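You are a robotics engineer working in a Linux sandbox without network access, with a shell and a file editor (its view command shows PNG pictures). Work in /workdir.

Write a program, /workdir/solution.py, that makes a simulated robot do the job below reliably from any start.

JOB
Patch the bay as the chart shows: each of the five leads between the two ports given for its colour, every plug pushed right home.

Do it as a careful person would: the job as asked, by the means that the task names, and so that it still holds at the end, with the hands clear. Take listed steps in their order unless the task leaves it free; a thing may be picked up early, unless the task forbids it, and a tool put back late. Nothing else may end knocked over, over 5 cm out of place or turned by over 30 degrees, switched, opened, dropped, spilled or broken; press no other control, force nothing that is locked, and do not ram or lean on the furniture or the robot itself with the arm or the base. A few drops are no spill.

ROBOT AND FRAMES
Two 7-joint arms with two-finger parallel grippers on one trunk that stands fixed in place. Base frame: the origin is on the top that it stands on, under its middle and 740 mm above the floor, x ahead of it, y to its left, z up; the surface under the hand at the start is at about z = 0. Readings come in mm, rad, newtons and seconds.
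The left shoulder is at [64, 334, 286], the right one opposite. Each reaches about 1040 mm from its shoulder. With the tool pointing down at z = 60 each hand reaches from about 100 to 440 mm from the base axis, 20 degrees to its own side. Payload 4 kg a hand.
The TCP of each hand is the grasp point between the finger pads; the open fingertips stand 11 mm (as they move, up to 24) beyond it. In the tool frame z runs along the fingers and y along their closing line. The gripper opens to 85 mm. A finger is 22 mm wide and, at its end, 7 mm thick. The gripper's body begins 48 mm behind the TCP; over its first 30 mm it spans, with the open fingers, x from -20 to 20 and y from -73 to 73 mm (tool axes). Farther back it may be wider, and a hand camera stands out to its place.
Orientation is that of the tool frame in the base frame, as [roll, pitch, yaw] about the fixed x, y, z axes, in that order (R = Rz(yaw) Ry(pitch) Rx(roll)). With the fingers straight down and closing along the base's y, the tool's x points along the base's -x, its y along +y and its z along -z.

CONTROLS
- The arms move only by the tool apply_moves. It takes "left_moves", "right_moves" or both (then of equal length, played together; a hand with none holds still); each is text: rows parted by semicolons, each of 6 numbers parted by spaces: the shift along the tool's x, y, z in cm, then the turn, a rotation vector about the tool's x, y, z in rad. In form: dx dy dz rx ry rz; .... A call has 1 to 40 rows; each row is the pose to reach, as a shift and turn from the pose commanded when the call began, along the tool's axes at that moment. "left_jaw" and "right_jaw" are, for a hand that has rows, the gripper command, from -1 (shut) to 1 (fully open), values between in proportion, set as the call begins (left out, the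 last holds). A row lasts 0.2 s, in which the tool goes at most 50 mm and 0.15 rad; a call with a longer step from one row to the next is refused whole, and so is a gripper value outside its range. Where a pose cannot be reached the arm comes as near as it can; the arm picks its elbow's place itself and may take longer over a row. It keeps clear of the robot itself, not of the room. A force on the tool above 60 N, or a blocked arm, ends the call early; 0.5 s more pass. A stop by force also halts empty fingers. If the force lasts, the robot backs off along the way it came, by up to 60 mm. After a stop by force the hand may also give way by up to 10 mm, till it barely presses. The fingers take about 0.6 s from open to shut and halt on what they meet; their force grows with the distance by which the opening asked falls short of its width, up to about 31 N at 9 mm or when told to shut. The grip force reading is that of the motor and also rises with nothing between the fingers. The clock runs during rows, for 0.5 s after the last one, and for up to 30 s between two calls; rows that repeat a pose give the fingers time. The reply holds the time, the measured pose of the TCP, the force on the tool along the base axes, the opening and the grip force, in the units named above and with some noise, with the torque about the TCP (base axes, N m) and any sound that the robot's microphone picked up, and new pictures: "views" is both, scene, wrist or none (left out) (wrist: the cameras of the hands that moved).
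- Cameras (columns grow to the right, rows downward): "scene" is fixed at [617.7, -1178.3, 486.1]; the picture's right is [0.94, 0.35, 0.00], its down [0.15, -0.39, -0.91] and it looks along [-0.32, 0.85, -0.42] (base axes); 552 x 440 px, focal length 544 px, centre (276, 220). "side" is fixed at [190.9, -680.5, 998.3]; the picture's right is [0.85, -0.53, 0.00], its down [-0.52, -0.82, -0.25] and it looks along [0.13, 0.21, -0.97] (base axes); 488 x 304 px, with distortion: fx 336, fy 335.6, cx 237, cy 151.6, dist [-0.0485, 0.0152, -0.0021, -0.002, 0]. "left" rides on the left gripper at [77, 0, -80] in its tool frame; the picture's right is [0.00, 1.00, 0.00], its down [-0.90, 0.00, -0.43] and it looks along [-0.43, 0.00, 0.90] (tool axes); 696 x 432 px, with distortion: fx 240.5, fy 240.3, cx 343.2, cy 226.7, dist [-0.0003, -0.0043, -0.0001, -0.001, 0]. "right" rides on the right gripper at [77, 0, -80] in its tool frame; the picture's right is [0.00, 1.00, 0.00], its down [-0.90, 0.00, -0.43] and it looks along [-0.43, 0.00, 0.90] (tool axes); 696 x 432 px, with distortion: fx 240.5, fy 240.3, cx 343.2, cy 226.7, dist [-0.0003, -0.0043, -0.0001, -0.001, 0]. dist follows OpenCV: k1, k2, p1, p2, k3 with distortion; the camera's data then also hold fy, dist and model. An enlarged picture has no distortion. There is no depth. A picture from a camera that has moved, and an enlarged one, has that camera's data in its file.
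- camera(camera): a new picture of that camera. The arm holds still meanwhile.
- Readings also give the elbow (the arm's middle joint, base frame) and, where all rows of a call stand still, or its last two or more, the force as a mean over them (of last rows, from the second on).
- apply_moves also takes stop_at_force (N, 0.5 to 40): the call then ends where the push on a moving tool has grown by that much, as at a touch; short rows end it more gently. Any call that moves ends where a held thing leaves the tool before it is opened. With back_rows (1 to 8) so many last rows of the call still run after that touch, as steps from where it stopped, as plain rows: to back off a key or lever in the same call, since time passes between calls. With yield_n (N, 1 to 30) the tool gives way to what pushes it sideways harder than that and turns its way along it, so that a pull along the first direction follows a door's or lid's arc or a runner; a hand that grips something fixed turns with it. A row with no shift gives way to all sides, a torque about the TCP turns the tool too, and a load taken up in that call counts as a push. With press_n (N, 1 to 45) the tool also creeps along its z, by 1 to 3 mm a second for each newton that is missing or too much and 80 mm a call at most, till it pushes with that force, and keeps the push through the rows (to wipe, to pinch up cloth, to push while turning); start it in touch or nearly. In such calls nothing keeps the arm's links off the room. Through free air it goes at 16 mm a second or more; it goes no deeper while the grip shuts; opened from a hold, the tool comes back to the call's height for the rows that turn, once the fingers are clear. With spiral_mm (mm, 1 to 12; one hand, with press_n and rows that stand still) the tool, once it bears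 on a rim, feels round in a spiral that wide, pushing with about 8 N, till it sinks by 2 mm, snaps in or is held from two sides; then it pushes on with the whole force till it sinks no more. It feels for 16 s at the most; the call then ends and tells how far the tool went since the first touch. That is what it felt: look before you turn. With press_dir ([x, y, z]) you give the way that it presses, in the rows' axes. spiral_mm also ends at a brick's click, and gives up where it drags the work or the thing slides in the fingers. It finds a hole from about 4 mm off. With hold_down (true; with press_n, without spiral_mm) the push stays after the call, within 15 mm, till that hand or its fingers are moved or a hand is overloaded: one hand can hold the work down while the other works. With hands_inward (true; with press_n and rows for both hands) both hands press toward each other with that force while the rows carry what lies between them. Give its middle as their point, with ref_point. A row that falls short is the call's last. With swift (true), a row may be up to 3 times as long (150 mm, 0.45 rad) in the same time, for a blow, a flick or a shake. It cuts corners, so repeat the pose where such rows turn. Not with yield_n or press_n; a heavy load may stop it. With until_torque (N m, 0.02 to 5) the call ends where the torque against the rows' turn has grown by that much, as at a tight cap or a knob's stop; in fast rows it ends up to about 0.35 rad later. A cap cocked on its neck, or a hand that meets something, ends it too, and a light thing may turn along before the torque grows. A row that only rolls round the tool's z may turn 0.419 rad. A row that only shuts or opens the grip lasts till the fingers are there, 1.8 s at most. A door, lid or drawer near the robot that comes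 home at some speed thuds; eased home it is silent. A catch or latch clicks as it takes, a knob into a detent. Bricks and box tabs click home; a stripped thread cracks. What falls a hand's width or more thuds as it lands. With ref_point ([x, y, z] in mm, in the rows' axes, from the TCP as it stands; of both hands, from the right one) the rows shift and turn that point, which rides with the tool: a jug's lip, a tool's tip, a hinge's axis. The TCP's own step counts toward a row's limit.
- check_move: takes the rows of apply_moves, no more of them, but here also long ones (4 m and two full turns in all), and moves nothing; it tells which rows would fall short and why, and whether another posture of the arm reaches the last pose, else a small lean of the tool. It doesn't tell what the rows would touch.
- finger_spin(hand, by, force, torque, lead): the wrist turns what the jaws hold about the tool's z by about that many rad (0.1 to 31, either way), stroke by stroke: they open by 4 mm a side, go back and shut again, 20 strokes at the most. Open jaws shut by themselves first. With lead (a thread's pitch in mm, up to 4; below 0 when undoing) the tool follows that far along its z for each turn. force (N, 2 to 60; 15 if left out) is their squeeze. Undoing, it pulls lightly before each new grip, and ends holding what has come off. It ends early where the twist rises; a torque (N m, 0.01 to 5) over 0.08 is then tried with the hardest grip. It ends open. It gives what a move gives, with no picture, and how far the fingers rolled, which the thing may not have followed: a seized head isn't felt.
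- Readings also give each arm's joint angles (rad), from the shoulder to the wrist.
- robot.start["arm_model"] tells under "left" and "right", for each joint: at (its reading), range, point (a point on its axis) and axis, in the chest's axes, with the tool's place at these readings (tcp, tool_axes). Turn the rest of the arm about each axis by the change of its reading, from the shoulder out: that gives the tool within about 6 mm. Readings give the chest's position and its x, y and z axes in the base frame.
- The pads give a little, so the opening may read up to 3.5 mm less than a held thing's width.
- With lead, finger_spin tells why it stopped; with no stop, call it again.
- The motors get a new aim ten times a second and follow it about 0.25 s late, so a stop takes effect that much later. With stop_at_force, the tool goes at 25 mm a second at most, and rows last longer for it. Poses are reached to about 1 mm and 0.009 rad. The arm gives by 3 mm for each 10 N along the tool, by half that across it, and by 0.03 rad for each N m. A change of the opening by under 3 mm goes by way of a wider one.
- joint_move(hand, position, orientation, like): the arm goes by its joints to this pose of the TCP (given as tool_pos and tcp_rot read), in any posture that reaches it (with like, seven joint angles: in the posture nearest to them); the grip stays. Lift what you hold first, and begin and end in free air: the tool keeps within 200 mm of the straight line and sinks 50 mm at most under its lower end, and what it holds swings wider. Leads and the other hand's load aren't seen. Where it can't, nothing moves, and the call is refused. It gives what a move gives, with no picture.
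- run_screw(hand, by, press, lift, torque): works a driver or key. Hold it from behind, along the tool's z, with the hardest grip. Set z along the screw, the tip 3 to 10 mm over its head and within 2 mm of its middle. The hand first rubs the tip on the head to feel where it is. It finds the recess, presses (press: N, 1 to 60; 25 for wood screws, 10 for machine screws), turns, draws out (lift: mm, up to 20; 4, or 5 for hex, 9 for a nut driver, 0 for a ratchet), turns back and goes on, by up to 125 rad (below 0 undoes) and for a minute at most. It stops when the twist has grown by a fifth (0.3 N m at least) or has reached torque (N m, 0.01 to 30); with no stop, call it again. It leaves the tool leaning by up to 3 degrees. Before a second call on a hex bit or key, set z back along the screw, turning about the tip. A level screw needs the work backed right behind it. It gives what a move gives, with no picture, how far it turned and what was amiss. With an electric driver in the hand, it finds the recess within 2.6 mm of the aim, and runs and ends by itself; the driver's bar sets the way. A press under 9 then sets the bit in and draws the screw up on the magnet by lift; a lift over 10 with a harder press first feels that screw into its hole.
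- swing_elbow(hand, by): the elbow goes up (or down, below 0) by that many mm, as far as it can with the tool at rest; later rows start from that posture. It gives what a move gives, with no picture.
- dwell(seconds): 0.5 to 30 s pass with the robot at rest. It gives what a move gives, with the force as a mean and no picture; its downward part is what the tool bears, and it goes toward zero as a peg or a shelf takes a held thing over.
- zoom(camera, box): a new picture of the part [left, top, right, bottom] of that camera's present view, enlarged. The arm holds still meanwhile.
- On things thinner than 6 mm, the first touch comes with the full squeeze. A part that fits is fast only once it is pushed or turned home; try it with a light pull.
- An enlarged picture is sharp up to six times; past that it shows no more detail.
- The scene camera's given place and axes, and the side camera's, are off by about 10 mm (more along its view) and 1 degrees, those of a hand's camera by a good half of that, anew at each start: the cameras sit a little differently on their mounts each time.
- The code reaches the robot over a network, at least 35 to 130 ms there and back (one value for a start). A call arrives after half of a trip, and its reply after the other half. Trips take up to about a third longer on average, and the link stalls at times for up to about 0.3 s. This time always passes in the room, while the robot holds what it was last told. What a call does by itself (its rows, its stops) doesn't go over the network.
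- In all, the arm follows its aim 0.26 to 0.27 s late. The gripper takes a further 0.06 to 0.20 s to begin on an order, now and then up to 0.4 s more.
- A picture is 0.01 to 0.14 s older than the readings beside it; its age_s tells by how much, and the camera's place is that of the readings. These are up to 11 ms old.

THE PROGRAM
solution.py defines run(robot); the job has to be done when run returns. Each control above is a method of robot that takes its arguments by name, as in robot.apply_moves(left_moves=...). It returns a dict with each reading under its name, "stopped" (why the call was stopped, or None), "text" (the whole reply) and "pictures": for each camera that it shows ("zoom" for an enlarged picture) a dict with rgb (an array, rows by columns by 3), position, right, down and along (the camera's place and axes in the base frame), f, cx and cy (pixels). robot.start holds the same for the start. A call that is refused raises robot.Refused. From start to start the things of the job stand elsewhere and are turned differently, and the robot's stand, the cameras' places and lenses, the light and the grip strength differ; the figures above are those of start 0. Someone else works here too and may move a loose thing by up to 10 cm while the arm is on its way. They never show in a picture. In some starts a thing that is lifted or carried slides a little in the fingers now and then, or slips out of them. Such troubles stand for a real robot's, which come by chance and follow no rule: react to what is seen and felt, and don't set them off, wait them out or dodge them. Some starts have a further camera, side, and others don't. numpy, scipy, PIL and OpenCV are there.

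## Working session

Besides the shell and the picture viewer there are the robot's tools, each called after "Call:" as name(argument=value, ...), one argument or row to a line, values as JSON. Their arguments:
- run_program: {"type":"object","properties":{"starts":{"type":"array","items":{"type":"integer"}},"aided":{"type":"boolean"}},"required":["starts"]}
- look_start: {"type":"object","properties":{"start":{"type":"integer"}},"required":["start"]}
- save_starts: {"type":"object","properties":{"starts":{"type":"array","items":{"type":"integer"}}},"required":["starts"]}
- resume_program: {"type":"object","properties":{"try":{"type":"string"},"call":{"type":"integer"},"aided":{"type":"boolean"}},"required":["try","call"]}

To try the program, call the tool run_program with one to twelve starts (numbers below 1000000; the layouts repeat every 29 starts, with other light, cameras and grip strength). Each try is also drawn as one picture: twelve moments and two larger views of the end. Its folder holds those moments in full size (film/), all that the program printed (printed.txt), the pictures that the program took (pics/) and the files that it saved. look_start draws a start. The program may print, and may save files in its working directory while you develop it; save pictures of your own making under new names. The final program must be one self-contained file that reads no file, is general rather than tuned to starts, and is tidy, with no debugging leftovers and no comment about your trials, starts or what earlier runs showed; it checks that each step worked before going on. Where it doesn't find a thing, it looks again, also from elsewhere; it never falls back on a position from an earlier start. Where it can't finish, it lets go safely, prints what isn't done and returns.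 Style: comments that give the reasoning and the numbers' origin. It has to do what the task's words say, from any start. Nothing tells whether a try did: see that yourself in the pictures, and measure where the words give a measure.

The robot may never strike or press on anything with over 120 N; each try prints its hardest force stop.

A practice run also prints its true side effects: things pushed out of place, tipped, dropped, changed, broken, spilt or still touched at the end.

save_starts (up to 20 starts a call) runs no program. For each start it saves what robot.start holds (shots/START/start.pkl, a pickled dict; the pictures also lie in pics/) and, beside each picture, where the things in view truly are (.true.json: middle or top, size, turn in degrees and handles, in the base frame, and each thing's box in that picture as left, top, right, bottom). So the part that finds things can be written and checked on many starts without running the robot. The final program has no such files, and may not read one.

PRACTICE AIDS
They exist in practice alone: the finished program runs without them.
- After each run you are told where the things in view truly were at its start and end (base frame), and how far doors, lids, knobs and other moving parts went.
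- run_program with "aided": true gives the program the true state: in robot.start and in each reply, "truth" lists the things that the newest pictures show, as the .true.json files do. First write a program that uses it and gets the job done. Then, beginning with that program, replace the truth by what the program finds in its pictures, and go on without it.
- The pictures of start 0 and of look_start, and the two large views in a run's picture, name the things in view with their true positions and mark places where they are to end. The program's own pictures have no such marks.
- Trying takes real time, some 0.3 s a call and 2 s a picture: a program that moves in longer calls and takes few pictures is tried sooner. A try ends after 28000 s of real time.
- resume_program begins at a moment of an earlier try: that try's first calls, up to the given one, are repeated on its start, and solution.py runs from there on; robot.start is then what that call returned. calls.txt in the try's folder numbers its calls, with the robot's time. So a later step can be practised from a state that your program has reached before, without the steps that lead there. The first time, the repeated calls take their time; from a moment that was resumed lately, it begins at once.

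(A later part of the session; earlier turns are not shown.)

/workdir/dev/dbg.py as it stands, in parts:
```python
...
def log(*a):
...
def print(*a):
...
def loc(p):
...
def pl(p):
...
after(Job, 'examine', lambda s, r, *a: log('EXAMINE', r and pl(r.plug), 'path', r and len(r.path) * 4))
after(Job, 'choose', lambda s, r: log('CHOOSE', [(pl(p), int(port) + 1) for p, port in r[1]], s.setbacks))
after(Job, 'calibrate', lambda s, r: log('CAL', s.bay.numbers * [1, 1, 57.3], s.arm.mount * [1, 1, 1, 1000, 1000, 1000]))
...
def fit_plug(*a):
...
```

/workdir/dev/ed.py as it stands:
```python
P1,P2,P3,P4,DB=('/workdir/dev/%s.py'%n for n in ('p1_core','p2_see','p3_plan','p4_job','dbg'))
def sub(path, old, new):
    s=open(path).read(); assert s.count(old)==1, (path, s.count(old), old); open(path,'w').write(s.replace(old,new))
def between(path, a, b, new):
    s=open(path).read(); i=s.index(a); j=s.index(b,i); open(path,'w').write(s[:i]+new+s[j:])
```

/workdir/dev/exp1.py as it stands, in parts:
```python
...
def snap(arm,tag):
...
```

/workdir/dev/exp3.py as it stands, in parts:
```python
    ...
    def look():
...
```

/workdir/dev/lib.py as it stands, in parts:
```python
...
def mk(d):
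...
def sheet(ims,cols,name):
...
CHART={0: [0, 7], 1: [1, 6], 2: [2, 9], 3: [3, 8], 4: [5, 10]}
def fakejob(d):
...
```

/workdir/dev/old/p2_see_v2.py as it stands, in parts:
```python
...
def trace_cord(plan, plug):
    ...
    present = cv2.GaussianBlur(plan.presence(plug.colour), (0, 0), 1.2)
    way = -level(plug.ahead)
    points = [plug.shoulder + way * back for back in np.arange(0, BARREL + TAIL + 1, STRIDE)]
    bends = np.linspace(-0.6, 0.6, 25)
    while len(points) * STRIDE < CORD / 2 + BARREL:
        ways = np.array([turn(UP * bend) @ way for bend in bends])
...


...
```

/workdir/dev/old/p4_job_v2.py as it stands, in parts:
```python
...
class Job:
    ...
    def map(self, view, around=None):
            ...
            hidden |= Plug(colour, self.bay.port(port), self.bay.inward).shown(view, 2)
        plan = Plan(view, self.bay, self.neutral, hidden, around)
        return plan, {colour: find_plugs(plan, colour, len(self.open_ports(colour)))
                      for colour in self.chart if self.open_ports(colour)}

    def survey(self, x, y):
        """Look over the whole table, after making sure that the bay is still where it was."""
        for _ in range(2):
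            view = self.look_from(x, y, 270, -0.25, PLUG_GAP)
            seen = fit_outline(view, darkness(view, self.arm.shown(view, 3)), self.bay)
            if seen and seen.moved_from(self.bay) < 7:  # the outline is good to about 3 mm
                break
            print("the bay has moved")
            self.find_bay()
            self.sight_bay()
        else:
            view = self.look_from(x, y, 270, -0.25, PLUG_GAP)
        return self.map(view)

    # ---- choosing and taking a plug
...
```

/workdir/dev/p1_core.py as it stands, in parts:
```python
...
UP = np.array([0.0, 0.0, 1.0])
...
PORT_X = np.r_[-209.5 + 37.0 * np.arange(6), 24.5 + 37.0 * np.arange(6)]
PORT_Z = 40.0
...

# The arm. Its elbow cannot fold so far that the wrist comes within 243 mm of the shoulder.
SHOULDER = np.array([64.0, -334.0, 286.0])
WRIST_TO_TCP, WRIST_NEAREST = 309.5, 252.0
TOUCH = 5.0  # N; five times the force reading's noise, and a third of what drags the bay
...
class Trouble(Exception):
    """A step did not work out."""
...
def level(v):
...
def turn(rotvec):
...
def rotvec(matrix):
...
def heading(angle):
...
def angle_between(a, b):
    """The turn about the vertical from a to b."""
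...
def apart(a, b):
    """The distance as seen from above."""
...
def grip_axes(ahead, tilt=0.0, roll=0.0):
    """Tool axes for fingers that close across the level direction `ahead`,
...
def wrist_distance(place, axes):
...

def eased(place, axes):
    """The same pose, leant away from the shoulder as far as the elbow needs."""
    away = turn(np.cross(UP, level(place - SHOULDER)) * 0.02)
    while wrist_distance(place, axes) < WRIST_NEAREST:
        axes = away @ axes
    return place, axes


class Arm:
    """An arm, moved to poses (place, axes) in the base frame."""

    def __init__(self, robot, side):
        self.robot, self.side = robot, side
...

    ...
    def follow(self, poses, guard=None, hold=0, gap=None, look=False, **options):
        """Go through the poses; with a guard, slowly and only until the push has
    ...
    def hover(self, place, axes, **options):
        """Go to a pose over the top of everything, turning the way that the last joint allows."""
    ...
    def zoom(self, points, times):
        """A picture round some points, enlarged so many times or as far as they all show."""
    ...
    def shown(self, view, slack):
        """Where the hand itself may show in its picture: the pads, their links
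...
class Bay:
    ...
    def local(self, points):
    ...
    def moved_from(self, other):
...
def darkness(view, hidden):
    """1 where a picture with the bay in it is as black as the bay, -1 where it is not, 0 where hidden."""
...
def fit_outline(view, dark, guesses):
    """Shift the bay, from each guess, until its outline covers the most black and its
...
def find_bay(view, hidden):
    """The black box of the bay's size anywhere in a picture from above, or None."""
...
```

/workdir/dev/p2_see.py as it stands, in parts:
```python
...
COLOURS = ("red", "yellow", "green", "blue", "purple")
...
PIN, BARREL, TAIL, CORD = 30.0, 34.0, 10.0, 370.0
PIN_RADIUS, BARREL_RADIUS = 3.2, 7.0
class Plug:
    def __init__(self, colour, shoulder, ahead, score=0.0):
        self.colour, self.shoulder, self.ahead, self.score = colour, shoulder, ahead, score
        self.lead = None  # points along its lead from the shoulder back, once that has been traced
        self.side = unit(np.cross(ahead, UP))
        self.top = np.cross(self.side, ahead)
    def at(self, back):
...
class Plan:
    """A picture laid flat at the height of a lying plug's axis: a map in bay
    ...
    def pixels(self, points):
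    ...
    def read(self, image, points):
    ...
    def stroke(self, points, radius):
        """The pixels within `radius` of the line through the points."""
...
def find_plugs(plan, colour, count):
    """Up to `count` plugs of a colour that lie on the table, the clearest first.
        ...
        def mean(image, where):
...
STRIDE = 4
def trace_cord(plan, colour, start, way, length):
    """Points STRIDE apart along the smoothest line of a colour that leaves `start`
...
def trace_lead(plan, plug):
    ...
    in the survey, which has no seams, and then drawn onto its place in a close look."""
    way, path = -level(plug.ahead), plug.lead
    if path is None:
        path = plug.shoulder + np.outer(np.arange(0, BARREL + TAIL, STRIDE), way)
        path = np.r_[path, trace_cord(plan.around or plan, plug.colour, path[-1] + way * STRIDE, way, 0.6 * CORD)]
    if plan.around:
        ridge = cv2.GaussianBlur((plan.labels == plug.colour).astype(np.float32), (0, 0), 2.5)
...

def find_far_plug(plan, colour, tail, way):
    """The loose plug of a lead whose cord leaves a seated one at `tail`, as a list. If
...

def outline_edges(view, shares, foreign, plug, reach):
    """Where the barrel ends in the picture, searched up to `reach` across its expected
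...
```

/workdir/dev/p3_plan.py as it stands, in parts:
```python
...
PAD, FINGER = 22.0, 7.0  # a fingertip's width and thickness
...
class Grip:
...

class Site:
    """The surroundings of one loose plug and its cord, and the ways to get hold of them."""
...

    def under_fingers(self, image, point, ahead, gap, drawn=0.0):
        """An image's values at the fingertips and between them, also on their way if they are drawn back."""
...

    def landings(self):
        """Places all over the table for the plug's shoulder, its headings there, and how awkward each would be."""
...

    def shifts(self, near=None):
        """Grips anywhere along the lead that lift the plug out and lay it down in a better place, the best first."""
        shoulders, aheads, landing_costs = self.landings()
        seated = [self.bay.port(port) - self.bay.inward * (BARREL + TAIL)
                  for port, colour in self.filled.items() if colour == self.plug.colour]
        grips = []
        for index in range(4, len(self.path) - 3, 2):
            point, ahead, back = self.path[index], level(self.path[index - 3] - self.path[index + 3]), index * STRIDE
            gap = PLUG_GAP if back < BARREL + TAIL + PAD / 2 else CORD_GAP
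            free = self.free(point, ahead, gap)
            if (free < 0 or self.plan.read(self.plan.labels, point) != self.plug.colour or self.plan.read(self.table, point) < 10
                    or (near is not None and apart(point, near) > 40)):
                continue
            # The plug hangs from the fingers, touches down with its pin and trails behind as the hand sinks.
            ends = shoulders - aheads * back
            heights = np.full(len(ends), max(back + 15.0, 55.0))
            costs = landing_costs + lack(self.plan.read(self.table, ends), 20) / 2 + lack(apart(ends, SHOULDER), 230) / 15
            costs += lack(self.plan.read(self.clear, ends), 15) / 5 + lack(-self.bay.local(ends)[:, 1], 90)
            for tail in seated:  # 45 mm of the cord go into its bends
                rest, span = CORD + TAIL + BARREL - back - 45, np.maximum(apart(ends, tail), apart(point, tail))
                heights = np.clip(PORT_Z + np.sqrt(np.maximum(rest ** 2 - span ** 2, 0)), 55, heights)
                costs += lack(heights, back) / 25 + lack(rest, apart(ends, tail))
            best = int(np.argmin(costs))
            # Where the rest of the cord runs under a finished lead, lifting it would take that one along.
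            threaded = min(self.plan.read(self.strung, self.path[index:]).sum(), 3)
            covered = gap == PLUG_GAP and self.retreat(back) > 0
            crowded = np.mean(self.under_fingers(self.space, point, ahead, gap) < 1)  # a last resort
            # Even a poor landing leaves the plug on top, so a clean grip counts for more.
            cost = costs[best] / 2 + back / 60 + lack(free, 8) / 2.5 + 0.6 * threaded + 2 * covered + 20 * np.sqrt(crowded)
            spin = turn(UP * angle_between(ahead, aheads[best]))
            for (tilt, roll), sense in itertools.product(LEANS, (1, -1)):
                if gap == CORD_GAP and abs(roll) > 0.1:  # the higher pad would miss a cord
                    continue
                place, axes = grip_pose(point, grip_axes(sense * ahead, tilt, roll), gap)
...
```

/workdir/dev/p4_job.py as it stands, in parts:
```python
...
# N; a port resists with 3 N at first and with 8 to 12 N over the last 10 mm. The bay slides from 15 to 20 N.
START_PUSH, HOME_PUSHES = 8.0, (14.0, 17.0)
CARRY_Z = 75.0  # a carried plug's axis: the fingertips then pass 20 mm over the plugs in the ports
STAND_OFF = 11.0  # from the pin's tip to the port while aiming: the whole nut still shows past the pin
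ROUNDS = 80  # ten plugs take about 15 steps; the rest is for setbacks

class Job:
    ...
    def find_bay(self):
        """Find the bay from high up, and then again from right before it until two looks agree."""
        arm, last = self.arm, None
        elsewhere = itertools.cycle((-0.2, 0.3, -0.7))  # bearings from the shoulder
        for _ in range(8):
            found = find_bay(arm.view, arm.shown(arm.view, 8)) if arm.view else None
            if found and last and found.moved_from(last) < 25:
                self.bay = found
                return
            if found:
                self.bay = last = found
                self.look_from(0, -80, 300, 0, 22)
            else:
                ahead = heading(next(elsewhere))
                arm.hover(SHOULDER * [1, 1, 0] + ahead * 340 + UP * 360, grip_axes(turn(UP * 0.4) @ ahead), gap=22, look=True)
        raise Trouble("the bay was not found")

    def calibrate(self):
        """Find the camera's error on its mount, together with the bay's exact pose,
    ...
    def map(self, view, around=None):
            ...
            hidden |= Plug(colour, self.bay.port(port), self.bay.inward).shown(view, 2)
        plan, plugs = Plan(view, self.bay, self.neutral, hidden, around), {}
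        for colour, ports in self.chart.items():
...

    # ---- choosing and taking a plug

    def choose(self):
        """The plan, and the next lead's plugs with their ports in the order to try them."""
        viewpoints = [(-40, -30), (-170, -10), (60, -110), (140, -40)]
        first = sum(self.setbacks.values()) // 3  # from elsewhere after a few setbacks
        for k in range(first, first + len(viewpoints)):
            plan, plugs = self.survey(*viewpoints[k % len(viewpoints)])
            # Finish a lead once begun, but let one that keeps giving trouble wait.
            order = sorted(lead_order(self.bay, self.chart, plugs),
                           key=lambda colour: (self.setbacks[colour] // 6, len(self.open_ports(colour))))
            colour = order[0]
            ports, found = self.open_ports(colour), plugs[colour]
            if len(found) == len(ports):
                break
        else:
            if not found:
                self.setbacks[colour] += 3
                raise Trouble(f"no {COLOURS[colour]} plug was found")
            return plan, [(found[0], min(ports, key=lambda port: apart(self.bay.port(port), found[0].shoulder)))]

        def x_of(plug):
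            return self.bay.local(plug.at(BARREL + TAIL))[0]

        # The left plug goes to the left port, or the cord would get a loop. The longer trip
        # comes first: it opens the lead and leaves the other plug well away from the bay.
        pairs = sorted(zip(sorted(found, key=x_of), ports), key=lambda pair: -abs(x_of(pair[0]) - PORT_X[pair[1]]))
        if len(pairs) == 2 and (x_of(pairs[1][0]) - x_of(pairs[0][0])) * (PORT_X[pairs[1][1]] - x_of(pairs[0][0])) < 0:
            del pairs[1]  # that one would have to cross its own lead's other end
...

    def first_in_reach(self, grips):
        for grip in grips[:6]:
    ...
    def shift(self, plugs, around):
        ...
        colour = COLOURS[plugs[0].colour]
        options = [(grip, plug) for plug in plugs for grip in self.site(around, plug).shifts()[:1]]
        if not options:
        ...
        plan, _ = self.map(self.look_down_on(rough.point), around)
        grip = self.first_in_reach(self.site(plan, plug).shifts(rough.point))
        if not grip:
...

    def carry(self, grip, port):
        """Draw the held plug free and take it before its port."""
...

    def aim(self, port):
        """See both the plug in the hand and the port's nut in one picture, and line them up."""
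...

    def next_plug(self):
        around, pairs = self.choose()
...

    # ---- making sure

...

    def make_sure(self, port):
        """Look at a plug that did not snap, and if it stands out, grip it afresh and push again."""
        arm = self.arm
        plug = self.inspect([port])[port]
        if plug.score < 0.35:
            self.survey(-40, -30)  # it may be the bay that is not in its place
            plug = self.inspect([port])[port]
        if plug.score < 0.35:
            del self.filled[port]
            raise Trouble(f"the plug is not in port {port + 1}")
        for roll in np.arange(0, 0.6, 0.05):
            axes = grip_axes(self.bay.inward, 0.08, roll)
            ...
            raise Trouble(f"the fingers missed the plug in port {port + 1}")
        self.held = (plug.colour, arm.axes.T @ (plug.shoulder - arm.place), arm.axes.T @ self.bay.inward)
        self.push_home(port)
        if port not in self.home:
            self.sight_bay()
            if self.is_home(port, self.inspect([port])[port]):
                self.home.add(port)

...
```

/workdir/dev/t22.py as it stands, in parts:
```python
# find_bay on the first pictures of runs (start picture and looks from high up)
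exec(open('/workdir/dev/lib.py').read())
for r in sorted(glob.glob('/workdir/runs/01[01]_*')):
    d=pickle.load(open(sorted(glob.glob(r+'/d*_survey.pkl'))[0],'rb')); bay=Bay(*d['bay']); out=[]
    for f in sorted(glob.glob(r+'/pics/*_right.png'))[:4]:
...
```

View /workdir/pics/a.png

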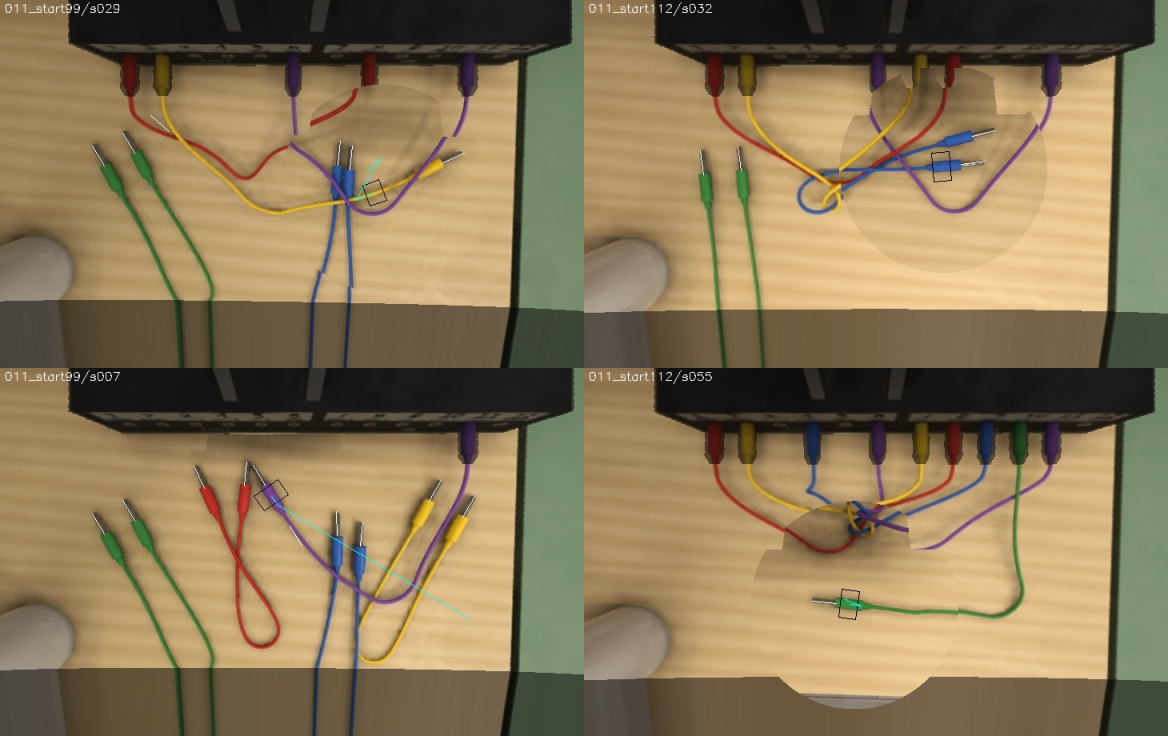

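```bash
cd /workdir; cat > /tmp/e.py <<'EOF'
exec(open('/workdir/dev/ed.py').read())
# --- reach both ways
sub(P1,'''# The arm. Its elbow cannot fold so far that the wrist comes within 243 mm of the shoulder.''',
'''# The arm. Its wrist stays between 243 mm (elbow folded) and 730 mm (stretched) from the shoulder.''')
sub(P1,"WRIST_TO_TCP, WRIST_NEAREST = 309.5, 252.0","WRIST_TO_TCP, WRIST_NEAREST, WRIST_FURTHEST = 309.5, 252.0, 700.0")
between(P1,'def eased','class Arm','''def eased(place, axes):
    """The same pose, leant away from the shoulder or towards it as far as the elbow needs."""
    away = turn(np.cross(UP, level(place - SHOULDER)) * 0.02)
    for _ in range(45):
        distance = wrist_distance(place, axes)
        if WRIST_NEAREST <= distance <= WRIST_FURTHEST:
            break
        axes = (away if distance < WRIST_NEAREST else away.T) @ axes
    return place, axes


''')
# --- no tracing from the seated plug
sub(P2,"        self.lead = None  # points along its lead from the shoulder back, once that has been traced\n","")
sub(P2,'''    way, path = -level(plug.ahead), plug.lead
    if path is None:
        path = plug.shoulder + np.outer(np.arange(0, BARREL + TAIL, STRIDE), way)
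        path = np.r_[path, trace_cord(plan.around or plan, plug.colour, path[-1] + way * STRIDE, way, 0.6 * CORD)]
''','''    way = -level(plug.ahead)
    path = plug.shoulder + np.outer(np.arange(0, BARREL + TAIL, STRIDE), way)
    path = np.r_[path, trace_cord(plan.around or plan, plug.colour, path[-1] + way * STRIDE, way, CORD / 2)]
''')
between(P2,'def find_far_plug','def outline_edges','')
# --- planning
between(P3,'class Site:','    def under_fingers','''def obstacles(plan, colour, plugs):
    """Where fingers cannot come down: on cords of other colours, on these plugs and where nothing is seen."""
    taken = ((plan.labels >= 0) & (plan.labels != colour)) | ~plan.known
    for plug in plugs:  # pins have no colour, and a barrel is high enough to meet the pad's thicker backing
        taken |= plan.stroke(plug.at(np.array([-PIN + 2, 0])), PIN_RADIUS + 1)
        taken |= plan.stroke(plug.at(np.array([8, BARREL - 8])), BARREL_RADIUS + 3)
    return taken


def landings(plan, taken):
    """Places all over the table for a plug's shoulder, its headings there, and how awkward each would be."""
    x, y, yaw = (a.ravel() for a in np.meshgrid(np.arange(-330, 260, 12), np.arange(-330, -70, 12), np.arange(-2, 2.1, 0.2)))
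    shoulders = plan.bay.origin + np.c_[x, y, 0 * x] @ plan.bay.axes.T
    aheads = heading(yaw + np.pi / 2) @ plan.bay.axes.T
    space, table = distances(taken), distances(plan.off_table | ~plan.known)

    def least(image, *backs):
        return np.min([plan.read(image, shoulders - aheads * back) for back in backs], 0)

    # The fingers need 20 mm beside the barrel's axis, and a plug lands up to 20 mm off.
    costs = lack(least(space, 10, 25, 40), 40) / 4 + lack(least(space, -30, -10, 60), 25) / 6 + lack(least(table, -30, 40), 30) / 2
    costs += 6 * lack(angle_between(shoulders - SHOULDER, aheads), 0.2) + lack(apart(shoulders - aheads * 25, SHOULDER), 300) / 20
    return shoulders, aheads, costs


def far_landing(plan, colour, port, other_port):
    """Where the far pin of a hanging lead should touch down when its other plug goes to `port`, and how
    awkward that is. The pin ends 320 mm from there, and the cord's bend turns the plug 0.55 towards the bay."""
    shoulders, aheads, costs = landings(plan, obstacles(plan, colour, [plug for plug in plan.plugs if plug.colour != colour]))
    pins, tail = shoulders + aheads * PIN, plan.bay.point(PORT_X[port], -BARREL - TAIL, 0)
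    costs += np.abs(apart(pins, tail) - 320) / 8 + 12 * np.abs(angle_between(pins - tail, aheads) - 0.55 * np.sign(other_port - port))
    return pins[np.argmin(costs)], costs.min()


class Site:
    """The surroundings of one loose plug and its cord, and the ways to get hold of them."""

    def __init__(self, plan, filled, plug, failed):
        self.plan, self.bay, self.filled, self.plug, self.failed = plan, plan.bay, filled, plug, failed
        self.path = trace_lead(plan, plug)
        own = plan.stroke(self.path[1:9], BARREL_RADIUS + 3) | plan.stroke(self.path, 5)
        self.crossing = (plan.labels >= 0) & ~((plan.labels == plug.colour) & own)
        self.strung = plan.strung & (plan.labels != plug.colour)
        others = [other for other in plan.plugs if other.colour != plug.colour or apart(other.at(17), plug.at(17)) > 10]
        self.taken = obstacles(plan, plug.colour, others)
        self.space = distances(self.taken | self.crossing)

''')
between(P3,'    def landings(self):','            spin = turn(UP','''    def shifts(self, near=None):
        """Grips along the lead that lift the plug out and lay it down in a better place, the best first."""
        shoulders, aheads, landing_costs = landings(self.plan, self.taken)
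        landing_costs += apart(shoulders, self.plug.shoulder) / 150 + 0.5 * np.abs(angle_between(self.plug.ahead, aheads))
        table, clear = distances(self.plan.off_table), distances(self.taken)
        seated = [self.bay.port(port) - self.bay.inward * (BARREL + TAIL)
                  for port, colour in self.filled.items() if colour == self.plug.colour]
        grips = []
        # If the other end is in a port, the cord is too short to lift the plug from further back than 140 mm.
        for index in range(4, min(len(self.path) - 3, 140 // STRIDE if seated else len(self.path)), 2):
            point, ahead, back = self.path[index], level(self.path[index - 3] - self.path[index + 3]), index * STRIDE
            gap = PLUG_GAP if back < BARREL + TAIL + PAD / 2 else CORD_GAP
            free = self.free(point, ahead, gap)
            if (free < len(seated) or self.plan.read(self.plan.labels, point) != self.plug.colour or self.plan.read(table, point) < 10
                    or (near is not None and apart(point, near) > 40)):
                continue
            # The plug hangs from the fingers, touches down with its pin and trails behind as the hand sinks.
            ends = shoulders - aheads * back
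            heights = np.full(len(ends), max(back + 15.0, 55.0))
            costs = landing_costs + lack(self.plan.read(table, ends), 20) / 2 + lack(apart(ends, SHOULDER), 230) / 15
            costs += lack(self.plan.read(clear, ends), 15) / 5 + lack(-self.bay.local(ends)[:, 1], 90)
            for tail in seated:  # 45 mm of the cord go into its bends
                rest, span = CORD + TAIL + BARREL - back - 45, np.maximum(apart(ends, tail), apart(point, tail))
                heights = np.clip(PORT_Z + np.sqrt(np.maximum(rest ** 2 - span ** 2, 0)), 55, heights)
                costs += lack(heights, back) / 25 + lack(rest, apart(ends, tail))
            best = int(np.argmin(costs))
            # Where the rest of the cord runs under a finished lead, lifting it would take that one along.
            threaded = min(self.plan.read(self.strung, self.path[index:]).sum(), 3)
            covered = gap == PLUG_GAP and self.retreat(back) > 0
            crowded = np.mean(self.under_fingers(self.space, point, ahead, gap) < 1)  # a last resort
            # Even a poor landing leaves the plug on top, so a clean grip counts for more.
            cost = costs[best] / 2 + back / 60 + lack(free, 8) / 2.5 + threaded + 2 * covered + 20 * np.sqrt(crowded)
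''')
# --- job
sub(P4,'''STAND_OFF = 11.0''','''# From a TCP this high a lead hangs clear of the table, with its far pin 65 mm behind the hand and 400 mm below.
HANG_Z, HANG_BACK, HANG_LENGTH = 450.0, 65.0, 400.0
STAND_OFF = 11.0''')
between(P4,'''        arm, last = self.arm, None
''','''    def calibrate''','''        arm, last = self.arm, None
        elsewhere = itertools.cycle((-0.2, 0.3, -0.7))  # bearings from the shoulder
        for _ in range(8):
            found = find_bay(arm.view, arm.shown(arm.view, 8)) if arm.view else None
            if found and last and found.moved_from(last) < 25:
                self.bay = found
                return
            if found and 200 < apart(found.origin, SHOULDER) < 700:  # or its ports would be out of reach
                last = found
                arm.hover(*eased(found.point(0, -60, 300), grip_axes(found.inward)), gap=22, look=True)
            else:
                ahead = heading(next(elsewhere))
                arm.hover(SHOULDER * [1, 1, 0] + ahead * 340 + UP * 360, grip_axes(turn(UP * 0.4) @ ahead), gap=22, look=True)
        raise Trouble("the bay was not found")

''')
between(P4,'''        plan, plugs = Plan(view''','''    # ---- choosing''','''        plan = Plan(view, self.bay, self.neutral, hidden, around)
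        plugs = {colour: find_plugs(plan, colour, len(self.open_ports(colour))) for colour in self.chart if self.open_ports(colour)}
        plan.plugs = [plug for lead in plugs.values() for plug in lead]
        plan.strung = np.isin(plan.labels, list(self.filled.values()))  # the cords that hang from the bay
        return plan, plugs

    def survey(self, x, y, z):
        """Look over the whole table, after making sure that the bay is still where it was."""
        view = self.look_from(x, y, z, -0.25, PLUG_GAP)
        seen = fit_outline(view, darkness(view, self.arm.shown(view, 3)), [self.bay])
        if not seen or seen.moved_from(self.bay) > 7:  # the outline is good to about 3 mm
            print("the bay is not where it was")
            self.find_bay()
            self.sight_bay()
            view = self.look_from(x, y, z, -0.25, PLUG_GAP)
        return self.map(view)

''')
between(P4,'''    def choose(self):''','''    def first_in_reach''','''    def choose(self):
        """The plan, the next lead's colour and its loose plugs from left to right."""
        first = sum(self.setbacks.values()) // 2  # from elsewhere after setbacks
        for k in range(first, first + len(VIEWPOINTS)):
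            plan, plugs = self.survey(*VIEWPOINTS[k % len(VIEWPOINTS)])
            # Finish a lead once begun, but let one that keeps giving trouble wait.
            colour = min(lead_order(self.bay, self.chart, plugs),
                         key=lambda colour: (self.setbacks[colour] // 10, len(self.open_ports(colour))))
            if len(plugs[colour]) == len(self.open_ports(colour)):
                break
        return plan, colour, sorted(plugs[colour], key=self.x_of)

    def x_of(self, plug):
        return self.bay.local(plug.at(BARREL + TAIL))[0]

    def examine(self, plug, around):
        """Look closely at a plug and what lies round it. Returns None if no plug shows there."""
        plan, plugs = self.map(self.look_down_on(plug.at(30)), around)
        near = [other for other in plugs[plug.colour] if apart(other.at(17), plug.at(17)) < 25]
        if not near:
            return None
        found = min(near, key=lambda other: apart(other.at(17), plug.at(17)))
        found = fit_plug(self.arm.zoom(found.at(17), 3), self.neutral, [found], (5, 5, 1.5, 0.2, 0.03))
        return Site(plan, self.filled, found, self.failed)

''')
sub(P4,"self.site(around, plug).shifts()","Site(around, self.filled, plug, self.failed).shifts()")
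sub(P4,"self.site(plan, plug).shifts(rough.point)","Site(plan, self.filled, plug, self.failed).shifts(rough.point)")
sub(P4,'''ROUNDS = 80''','''VIEWPOINTS = ((-40, -30, 270), (0, -20, 360), (-170, -10, 270), (140, -30, 270))  # the hand hides little of the bay
ROUNDS = 80''')
sub(P4,"self.survey(-40, -30)","self.survey(*VIEWPOINTS[0])")
between(P4,'''    def carry(self''','''    def aim(self''','''    def carry(self, grip, port, landing=None):
        """Draw the held plug free and take it before its port. With a landing place for
        the far plug, the whole lead is lifted on the way and laid down from there."""
        bay = self.bay
        goal, axes = self.pose_at_port(port, -STAND_OFF)
        drawn, turned = grip.draw[-1]
        lifted = np.r_[drawn[:2], max(CARRY_Z + 17, drawn[2])]
        # The pin swings 57 mm round the fingers, so the hand only turns when that far from the front.
        out = lifted - bay.inward * max(bay.local(lifted)[1] + 70, 0)
        stops = [out, goal + UP * (CARRY_Z - PORT_Z)]
        if landing is not None:
            stops[1:1] = [landing + bay.inward * HANG_BACK + UP * height for height in (HANG_Z, HANG_LENGTH)]
        route, spin = [*grip.draw, eased(lifted, turned), eased(out, turned)], rotvec(axes @ turned.T)
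        for start, end in zip(stops, stops[1:]):
            for share in np.linspace(0, 1, int(np.linalg.norm(end - start) / 60) + 3)[1:]:
                route.append(eased(start + (end - start) * share, turn(spin * share) @ turned))
            spin, turned = np.zeros(3), axes  # the hand has turned by the first stop
        self.lead_through(grip, [*route, (goal, axes)])

''')
between(P4,'''    def next_plug(self):''','''    # ---- making sure''','''    def landing(self, plan, plug, port, far):
        """Where to set down the far plug of a lead that is about to get its first port, or None if it can stay.
        Dragged along or pushed by the springy cord, it would run under finished leads or take loose ones along."""
        other_port = sum(self.chart[plug.colour]) - port
        if other_port in self.filled:
            return None
        place, cost = far_landing(plan, plug.colour, port, other_port)
        if far is None or apart(far.shoulder, self.bay.port(port)) > 320:
            return place
        in_the_way = min(self.x_of(plug), PORT_X[port]) < self.x_of(far) < max(self.x_of(plug), PORT_X[port])
        near_leads = plan.read(distances(plan.strung), far.at(np.array([-PIN, 0, BARREL]))).min() < 60
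        return place if in_the_way or near_leads and cost < 10 else None

    def next_plug(self):
        plan, colour, plugs = self.choose()
        ports = self.open_ports(colour)
        self.setbacks[colour] += 1  # taken back if all goes well
        if len(ports) == 1 and (not plugs or self.setbacks[colour] % 4 == 0):
            return self.lay_afresh(sum(self.chart[colour]) - ports[0], plan)
        if not plugs:
            self.setbacks[colour] += 4
            raise Trouble(f"no {COLOURS[colour]} plug was found")
        # The left plug goes to the left port, or the cord would get a loop. The longer trip
        # comes first: it opens the lead and leaves the other plug well away from the bay.
        sites = []
        for plug, port in sorted(zip(plugs, ports), key=lambda pair: -abs(self.x_of(pair[0]) - PORT_X[pair[1]])):
            sites.append(self.examine(plug, plan))
            grip = sites[-1] and self.first_in_reach(sites[-1].pick_ups())
            if grip:
                landing = self.landing(plan, plug, port, next((other for other in plugs if other is not plug), None))
                self.pick_up(sites[-1].plug, grip)
                self.carry(grip, port, landing)
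                self.plug_in(port)
                print(f"{COLOURS[colour]} plug put into port {port + 1}")
                self.setbacks[colour], self.failed = 0, []
                return
        if len(ports) == 1 and not (sites[0] and sites[0].plug.score > 0.25):  # a bend of the cord can look like a plug
            raise Trouble(f"the loose {COLOURS[colour]} plug does not show clearly")
        self.shift(plugs, plan)

    def lay_afresh(self, port, plan):
        """Bring out a loose plug that is hidden or hemmed in, by lifting its lead by the end that is already in a port."""
        arm, colour = self.arm, self.filled[port]
        print(f"laying the {COLOURS[colour]} lead out afresh")
        landing, _ = far_landing(plan, colour, port, sum(self.chart[colour]) - port)
        self.grip_in_port(port)
        self.home.discard(port)
        self.bay_in_doubt = True
        if not arm.follow([(arm.place - self.bay.inward * (self.depth(port) + STAND_OFF), arm.axes)], guard=PULL):
            raise Trouble(f"the plug does not come out of port {port + 1}")
        del self.filled[port]
        pose = (arm.place, arm.axes)
        self.carry(Grip(0, arm.place, pose, PLUG_GAP, [pose]), port, landing)
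        self.plug_in(port)

''')
sub(P4,"START_PUSH, HOME_PUSHES = 8.0, (14.0, 17.0)","START_PUSH, HOME_PUSHES, PULL = 8.0, (14.0, 17.0), 20.0")
sub(P4,'''    def make_sure(self, port):
        """Look at a plug that did not snap, and if it stands out, grip it afresh and push again."""
''','''    def grip_in_port(self, port):
        """Take hold of the plug in a port, wherever it is seen to stand."""
''')
sub(P4,'''            del self.filled[port]
            raise Trouble(f"the plug is not in port''','''            del self.filled[port]
            self.home.discard(port)
            raise Trouble(f"the plug is not in port''')
sub(P4,'''arm.axes.T @ self.bay.inward)
        self.push_home(port)''','''arm.axes.T @ self.bay.inward)

    def make_sure(self, port):
        """Push again on a plug that did not snap. If it still doesn't, it may be home already: look."""
        self.grip_in_port(port)
        self.push_home(port)''')
sub(DB,"log('CHOOSE', [(pl(p), int(port) + 1) for p, port in r[1]], s.setbacks))","log('CHOOSE', COLOURS[r[1]], [pl(p) for p in r[2]], s.setbacks[r[1]]))\n_far = far_landing\ndef far_landing(*a):\n    r = _far(*a); log('FAR', loc(r[0]).round(), 'cost %.1f' % r[1]); return r\nafter(Job, 'landing', lambda s, r, *a: r is not None and log('LIFT'))")
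EOF
python /tmp/e.py; cat > dev/t23.py <<'EOF'
# offline: landing places for the far plug
exec(open('/workdir/dev/lib.py').read())
ims=[]
for r in sorted(glob.glob('/workdir/runs/01[01]_*'))[int(sys.argv[1]):int(sys.argv[2])]:
  seen=set()
  for f in sorted(glob.glob(r+'/d*_survey.pkl')):
    d=pickle.load(open(f,'rb')); j=fakejob(d)
    if len(j.filled)%2 or len(j.filled) in seen or not len(j.filled): continue
    seen.add(len(j.filled))
    plan,plugs=j.map(mk(d['view'])); c=lead_order(j.bay,CHART,plugs)[0]; ps=sorted(plugs[c],key=j.x_of)
    if len(ps)<2: continue
    plug,port=sorted(zip(ps,CHART[c]),key=lambda p:-abs(j.x_of(p[0])-PORT_X[p[1]]))[0]
    far=[p for p in ps if p is not plug][0]; l=j.landing(plan,plug,port,far); pin,cost=far_landing(plan,c,port,sum(CHART[c])-port)
    im=plan.rgb[...,::-1].copy(); im[~plan.known]//=2
    tail=j.bay.point(PORT_X[port],-44,0); ah=turn(UP*.55*np.sign(sum(CHART[c])-2*port))@level(pin-tail)
    cv2.polylines(im,[plan.pixels(np.array([pin,pin-ah*74]))],False,(255,0,255) if l is not None else (0,0,0),5); cv2.circle(im,tuple(plan.pixels(tail).tolist()),8,(255,255,255),2)
    im=cv2.resize(im[::-1][100:,90:760],None,fx=.55,fy=.55,interpolation=cv2.INTER_AREA); cv2.putText(im,'%s %s %.1f'%(f[-21:-11],COLOURS[c],cost),(5,15),0,0.5,(255,255,255),1); ims.append(im)
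sheet(ims,4,'a.png')
EOF
python dev/t23.py 6 12
```

```text
(no output)
```

View /workdir/pics/a.png

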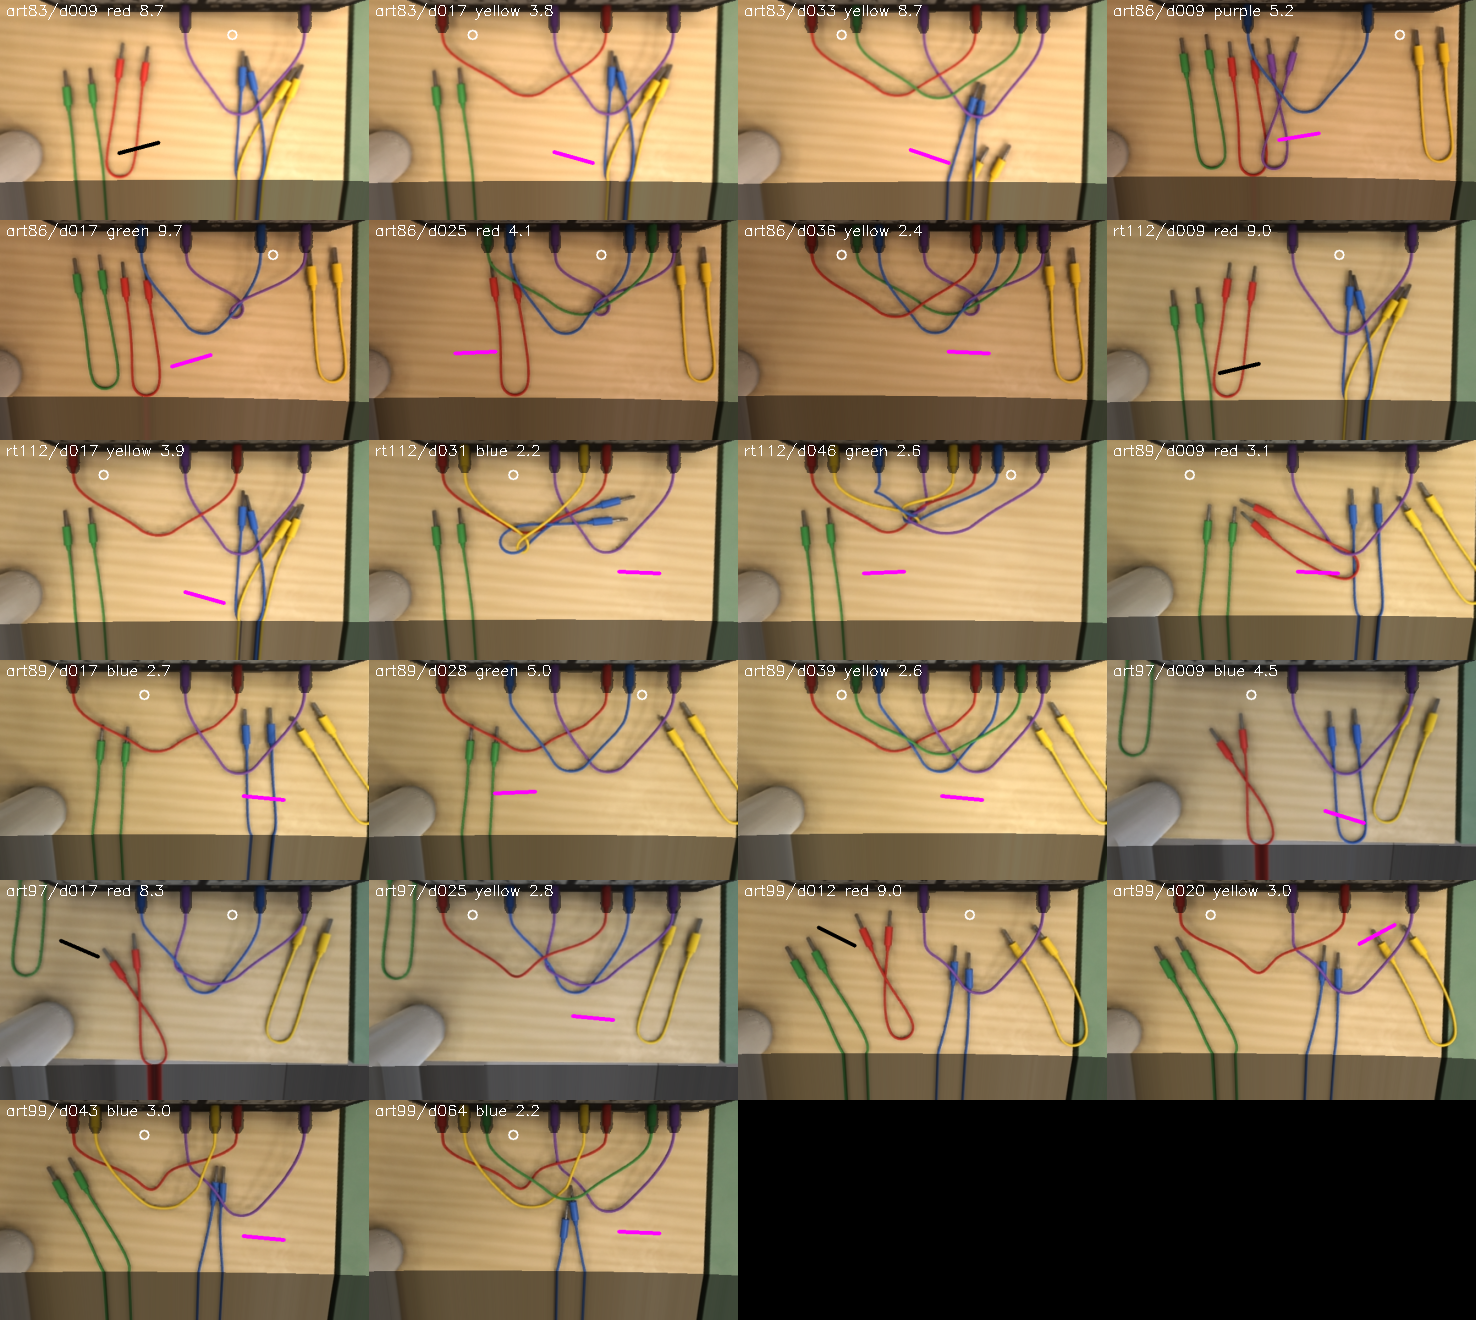

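```bash
cd /workdir; cat > /tmp/e.py <<'EOF'
exec(open('/workdir/dev/ed.py').read())
sub(P3,'''    return pins[np.argmin(costs)], costs.min()''','''    costs += lack(-plan.bay.local(pins)[:, 1], 200) / 10  # finished leads reach that far out
    return pins[np.argmin(costs)], costs.min()''')
EOF
python /tmp/e.py; cat > dev/exp5.py <<'EOF'
def _run(robot):
    job=Job(robot)
    plan,_=job.survey(*VIEWPOINTS[0])
    try:
        job.lay_afresh(1,plan)
    except Trouble as t:
        print(t); job.put_down()
    job.sight_bay()
    for _ in range(5):
        try: job.step()
        except Trouble as t:
            print(t); job.put_down()
        if job.checked: break
    job.report()
EOF
python dev/res.py 011_start97/d029 exp5.py; grep ' 47[2-6]\.' runs/011_start97/calls.txt
```

```text
call None
169 472.6 s apply_moves
170 474.4 s apply_moves
```

Call:
resume_program(
  try="011_start97",
  call=169,
)

```text
start 97: the program ran to its end; ended at 700 s after 71 calls; force stops 0; side effects: patch yellow a on the floor; patch yellow b on the floor; picture: runs/013_start97/film.png
truly, at the start (base frame, mm): red patch lead middle [195.0, -448.0, 6.0]; red plug middle [227.0, -332.0, 7.0], turned 170.0 degrees; red plug middle [270.0, -343.0, 7.0], turned 143.0 degrees; yellow patch lead middle [414.0, -601.0, 3.0]; yellow plug middle [516.0, -521.0, 7.0], turned -62.0 degrees; yellow plug middle [537.0, -562.0, 7.0], turned -62.0 degrees; green patch lead middle [156.0, -178.0, 3.0]; green plug middle [238.0, -79.0, 7.0], turned -50.0 degrees; green plug middle [268.0, -114.0, 7.0], turned -50.0 degrees; blue patch lead middle [327.0, -566.0, 3.0]; blue plug middle [388.0, -452.0, 7.0], turned -38.0 degrees; blue plug middle [424.0, -480.0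, 7.0], turned -38.0 degrees; purple patch lead middle [251.0, -504.0, 3.0]; purple plug middle [332.0, -404.0, 7.0], turned -45.0 degrees; purple plug middle [357.0, -433.0, 7.0], turned -48.0 degrees; patch chart middle [588.0, -123.0, 166.0], turned -45.0 degrees
truly, at the end (base frame, mm): red patch lead middle [305.0, -356.0, 38.0]; red plug middle [277.0, -195.0, 40.0], turned -45.0 degrees; red plug middle [470.0, -385.0, 40.0], turned 135.0 degrees; yellow patch lead middle [252.0, -713.0, -734.0]; yellow plug middle [187.0, -617.0, -733.0], turned 21.0 degrees; yellow plug middle [129.0, -674.0, -733.0], turned 72.0 degrees; green patch lead middle [292.0, -563.0, 16.0]; green plug middle [409.0, -513.0, 7.0], turned 142.0 degrees; green plug middle [301.0, -416.0, 7.0], turned 176.0 degrees; blue patch lead middle [355.0, -430.0, 22.0]; blue plug middle [356.0, -273.0, 40.0], turned -44.0 degrees; blue plug middle [496.0, -412.0, 40.0], turned -45.0 degrees; purple patch lead middle [386.0, -458.0, 26.0]; purple plug middle [409.0, -325.0, 40.0], turned -45.0 degrees; purple plug middle [548.0, -464.0, 40.0], turned -45.0 degrees; patch bay middle [470.0, -298.0, 44.0], turned -45.0 degrees
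laying yellow lead out afresh | cord caught on something | moving a yellow plug | no yellow plug was found | no yellow plug was found | hand met something on its way | moving a green plug | not done: yellow plug is not home in port 2 | not done: yellow plug is not home in port 7 | not done: green plug is not home in port 10 | not done: green plug is not home in port 3
```

```bash
cd /workdir; cut -c1-190 runs/013_start97/log.txt | grep -v 'set_gap' | head -60
```

```text
   478s _run/init2 at [-163.   -25.3  124.4] F [-0.4 -0.3  0.5] gap 20.9 j7 -1.98  
   480s look_from/hover at [-39.1 -30.3 271.5] F [0.  0.4 0.4] gap 22.0 j7 -2.35  
MAP 1 survey yellow [ 141.3 -126.9    7. ] hd -58 pitch 0.00 sc 1.50; green [-316.2   55.8    7. ] hd -10 pitch 0.00 sc 1.48; green [-320.3   -2.     7. ] hd -178 pitch 0.00 sc 0.96
>> laying the yellow lead out afresh
FAR [  84. -235.    0.] cost 2.8
   483s look_down_on/hover at [-173.3    0.1  123.5] F [ 0.1 -0.1 -0.5] gap 85.3 j7 -2.65  
INSPECT 2 yellow [-172.8    1.    39.9] hd 0 pitch 0.00 sc 0.97 dx -0.3
   485s grip_in_port/hover at [-159.3  -34.   125.8] F [-0.4 -0.8 -0.3] gap 22.4 j7 -2.06  
   488s lay_afresh/grip_in_port at [-168.   -29.3   72.3] F [ 0.5 -1.1  0.6] gap 22.4 j7 -1.81  
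   489s lay_afresh/grip_in_port at [-170.1  -28.5   56. ] F [-0.4  0.   0.1] gap 22.4 j7 -1.69  
   492s _run/lay_afresh at [-169.9  -52.    56.3] F [ 0.5 -0.8  0.5] gap 14.1 j7 -2.11  heard: pop
   493s carry/lead_through at [-169.5  -51.6   59.3] F [-0.1 -0.6  2.6] gap 14.1 j7 -2.11 row 2 : asked 
   494s carry/lead_through at [-169.9  -53.4   59.2] F [ 1.2 -0.2 -2.2] gap 14.1 j7 -2.24  
>> the cord caught on something
   499s _run/put_down at [-169.5 -125.1   31.7] F [ 1.3 -0.5  0.4] gap 14.1 j7 -2.18 row 6 : asked 
   505s let_go/rise at [-162.9 -121.8  124.7] F [-0.4 -0.1  0.1] gap 21.5 j7 -2.21  
   507s look_from/hover at [ -0.2 -61.2 162.2] F [-0.1 -0.1 -1. ] gap 85.4 j7 -1.80  
SIGHT [ 431.1 -337.2  -44.7]
   509s look_from/hover at [-41.6 -29.  269. ] F [ 0.   0.1 -0.3] gap 21.7 j7 -2.52  
MAP 2 survey yellow [-179.6 -100.8    7. ] hd 27 pitch 0.00 sc 1.49; yellow [-150.8 -152.3    7. ] hd -147 pitch 0.00 sc 0.97; green [-319.   54.    7.] hd -3 pitch 0.00 sc 1.50; green [-320
CHOOSE yellow ['yellow [-150.8 -152.3    7. ] hd -147 pitch 0.00 sc 0.97', 'yellow [-179.6 -100.8    7. ] hd 27 pitch 0.00 sc 1.49'] 0
   511s look_down_on/hover at [-168.9  -77.6  125.5] F [-0.  -0.4 -0.3] gap 85.4 j7 -2.87  
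MAP 3 look 
EXAMINE yellow [-173.9  -97.6    7.9] hd 19 pitch 0.00 sc 0.77 path 232
GRIP none
   513s look_down_on/hover at [-165.7  -76.6  124.5] F [-0.7  0.  -0.2] gap 85.4 j7 -2.87  
MAP 4 look 
EXAMINE yellow [-149.9 -148.2    7. ] hd -149 pitch -0.00 sc 0.17 path 64
GRIP none
   516s look_down_on/hover at [-106.3 -194.4  125.2] F [-0.1  0.6  0.4] gap 85.4 j7 -2.53  
MAP 5 look 
GRIP [ -95.7 -264.3    7. ] hd 33 tilt 0.34 roll 0.00 gap 13.0 cost 4.6 draw [[-65.0, -312.0, 226.0], [145.0, -271.0, 236.0], [196.0, -291.0, 37.0]]
>> moving a yellow plug into the open
   521s close_on/hover at [ -90.4 -269.4  123.6] F [-0.4 -0.6 -0.5] gap 13.6 j7 -0.87  
   524s shift/close_on at [ -91.7 -269.    44.3] F [-0.6  0.3 -0.5] gap 13.6 j7 -1.03  
   526s shift/close_on at [ -91.9 -270.3   26.4] F [0.9 0.3 2.2] gap 13.3 j7 -1.04  
   527s shift/close_on at [ -91.4 -270.8   26.6] F [-0.6  0.7 -0.9] gap 3.2 j7 -1.05  
   553s shift/lead_through at [ 195.7 -290.8   37.4] F [ 1.1 -0.1  0.1] gap 3.2 j7 -0.70  
   558s let_go/rise at [ 203.1 -294.6  124.1] F [-0.7  0.   0.6] gap 13.2 j7 -0.66  heard: thud, thud
   562s look_from/hover at [  80.3 -162.7  198. ] F [-0.9  0.4 -0.5] gap 13.2 j7 -2.08  
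   564s look_from/hover at [-39.2 -29.5 270.8] F [ 0.2 -0.1 -0.4] gap 22.5 j7 -2.81  
MAP 6 survey green [-318.   54.    7.] hd -3 pitch 0.00 sc 1.50; green [-320.2   -4.     7. ] hd -177 pitch 0.00 sc 0.97
   566s look_from/hover at [ -0.9 -20.4 360.4] F [-0.9 -0.6  0.2] gap 22.5 j7 -2.68  
MAP 7 survey green [-319.   53.    7.] hd -3 pitch 0.00 sc 1.46; green [-321.2   -5.     7. ] hd -177 pitch 0.00 sc 0.89
   568s look_from/hover at [-168.8   -9.6  268.8] F [ 0.2 -0.2  0.8] gap 22.5 j7 -3.06  
MAP 8 survey green [-320.   54.    7.] hd -3 pitch 0.00 sc 1.46; green [-273.   51.    7.] hd -3 pitch 0.00 sc 1.40
   571s look_from/hover at [141.5 -28.9 268.8] F [ 0.6 -0.2  0.6] gap 22.5 j7 -2.52  
MAP 9 survey 
CHOOSE yellow [] 1
>> no yellow plug was found
   572s look_from/hover at [138.8 -30.  270.3] F [-0.9 -0.2 -1. ] gap 22.5 j7 -2.52  
MAP 10 survey green [-317.2    2.8    7. ] hd -9 pitch 0.00 sc 0.82
   574s look_from/hover at [-40.3 -30.4 270.3] F [ 0.1  0.8 -0.2] gap 22.5 j7 -2.77  
MAP 11 survey green [-318.   55.    7.] hd -3 pitch 0.00 sc 1.49; green [-320.2   -3.     7. ] hd -177 pitch 0.00 sc 0.96
   576s look_from/hover at [  0.6 -19.1 360.4] F [ 0.1 -0.1  0. ] gap 22.5 j7 -2.65  
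MAP 12 survey green [-319.   54.    7.] hd -3 pitch 0.00 sc 1.50; green [-321.2   -4.     7. ] hd -177 pitch 0.00 sc 0.92
   578s look_from/hover at [-169.7  -13.1  269.9] F [ 0.3 -0.   0.4] gap 22.5 j7 -3.05  
MAP 13 survey green [-319.   55.    7.] hd -3 pitch 0.00 sc 1.47; green [-273.   51.    7.] hd -3 pitch 0.00 sc 1.38
CHOOSE yellow [] 6
>> no yellow plug was found
```

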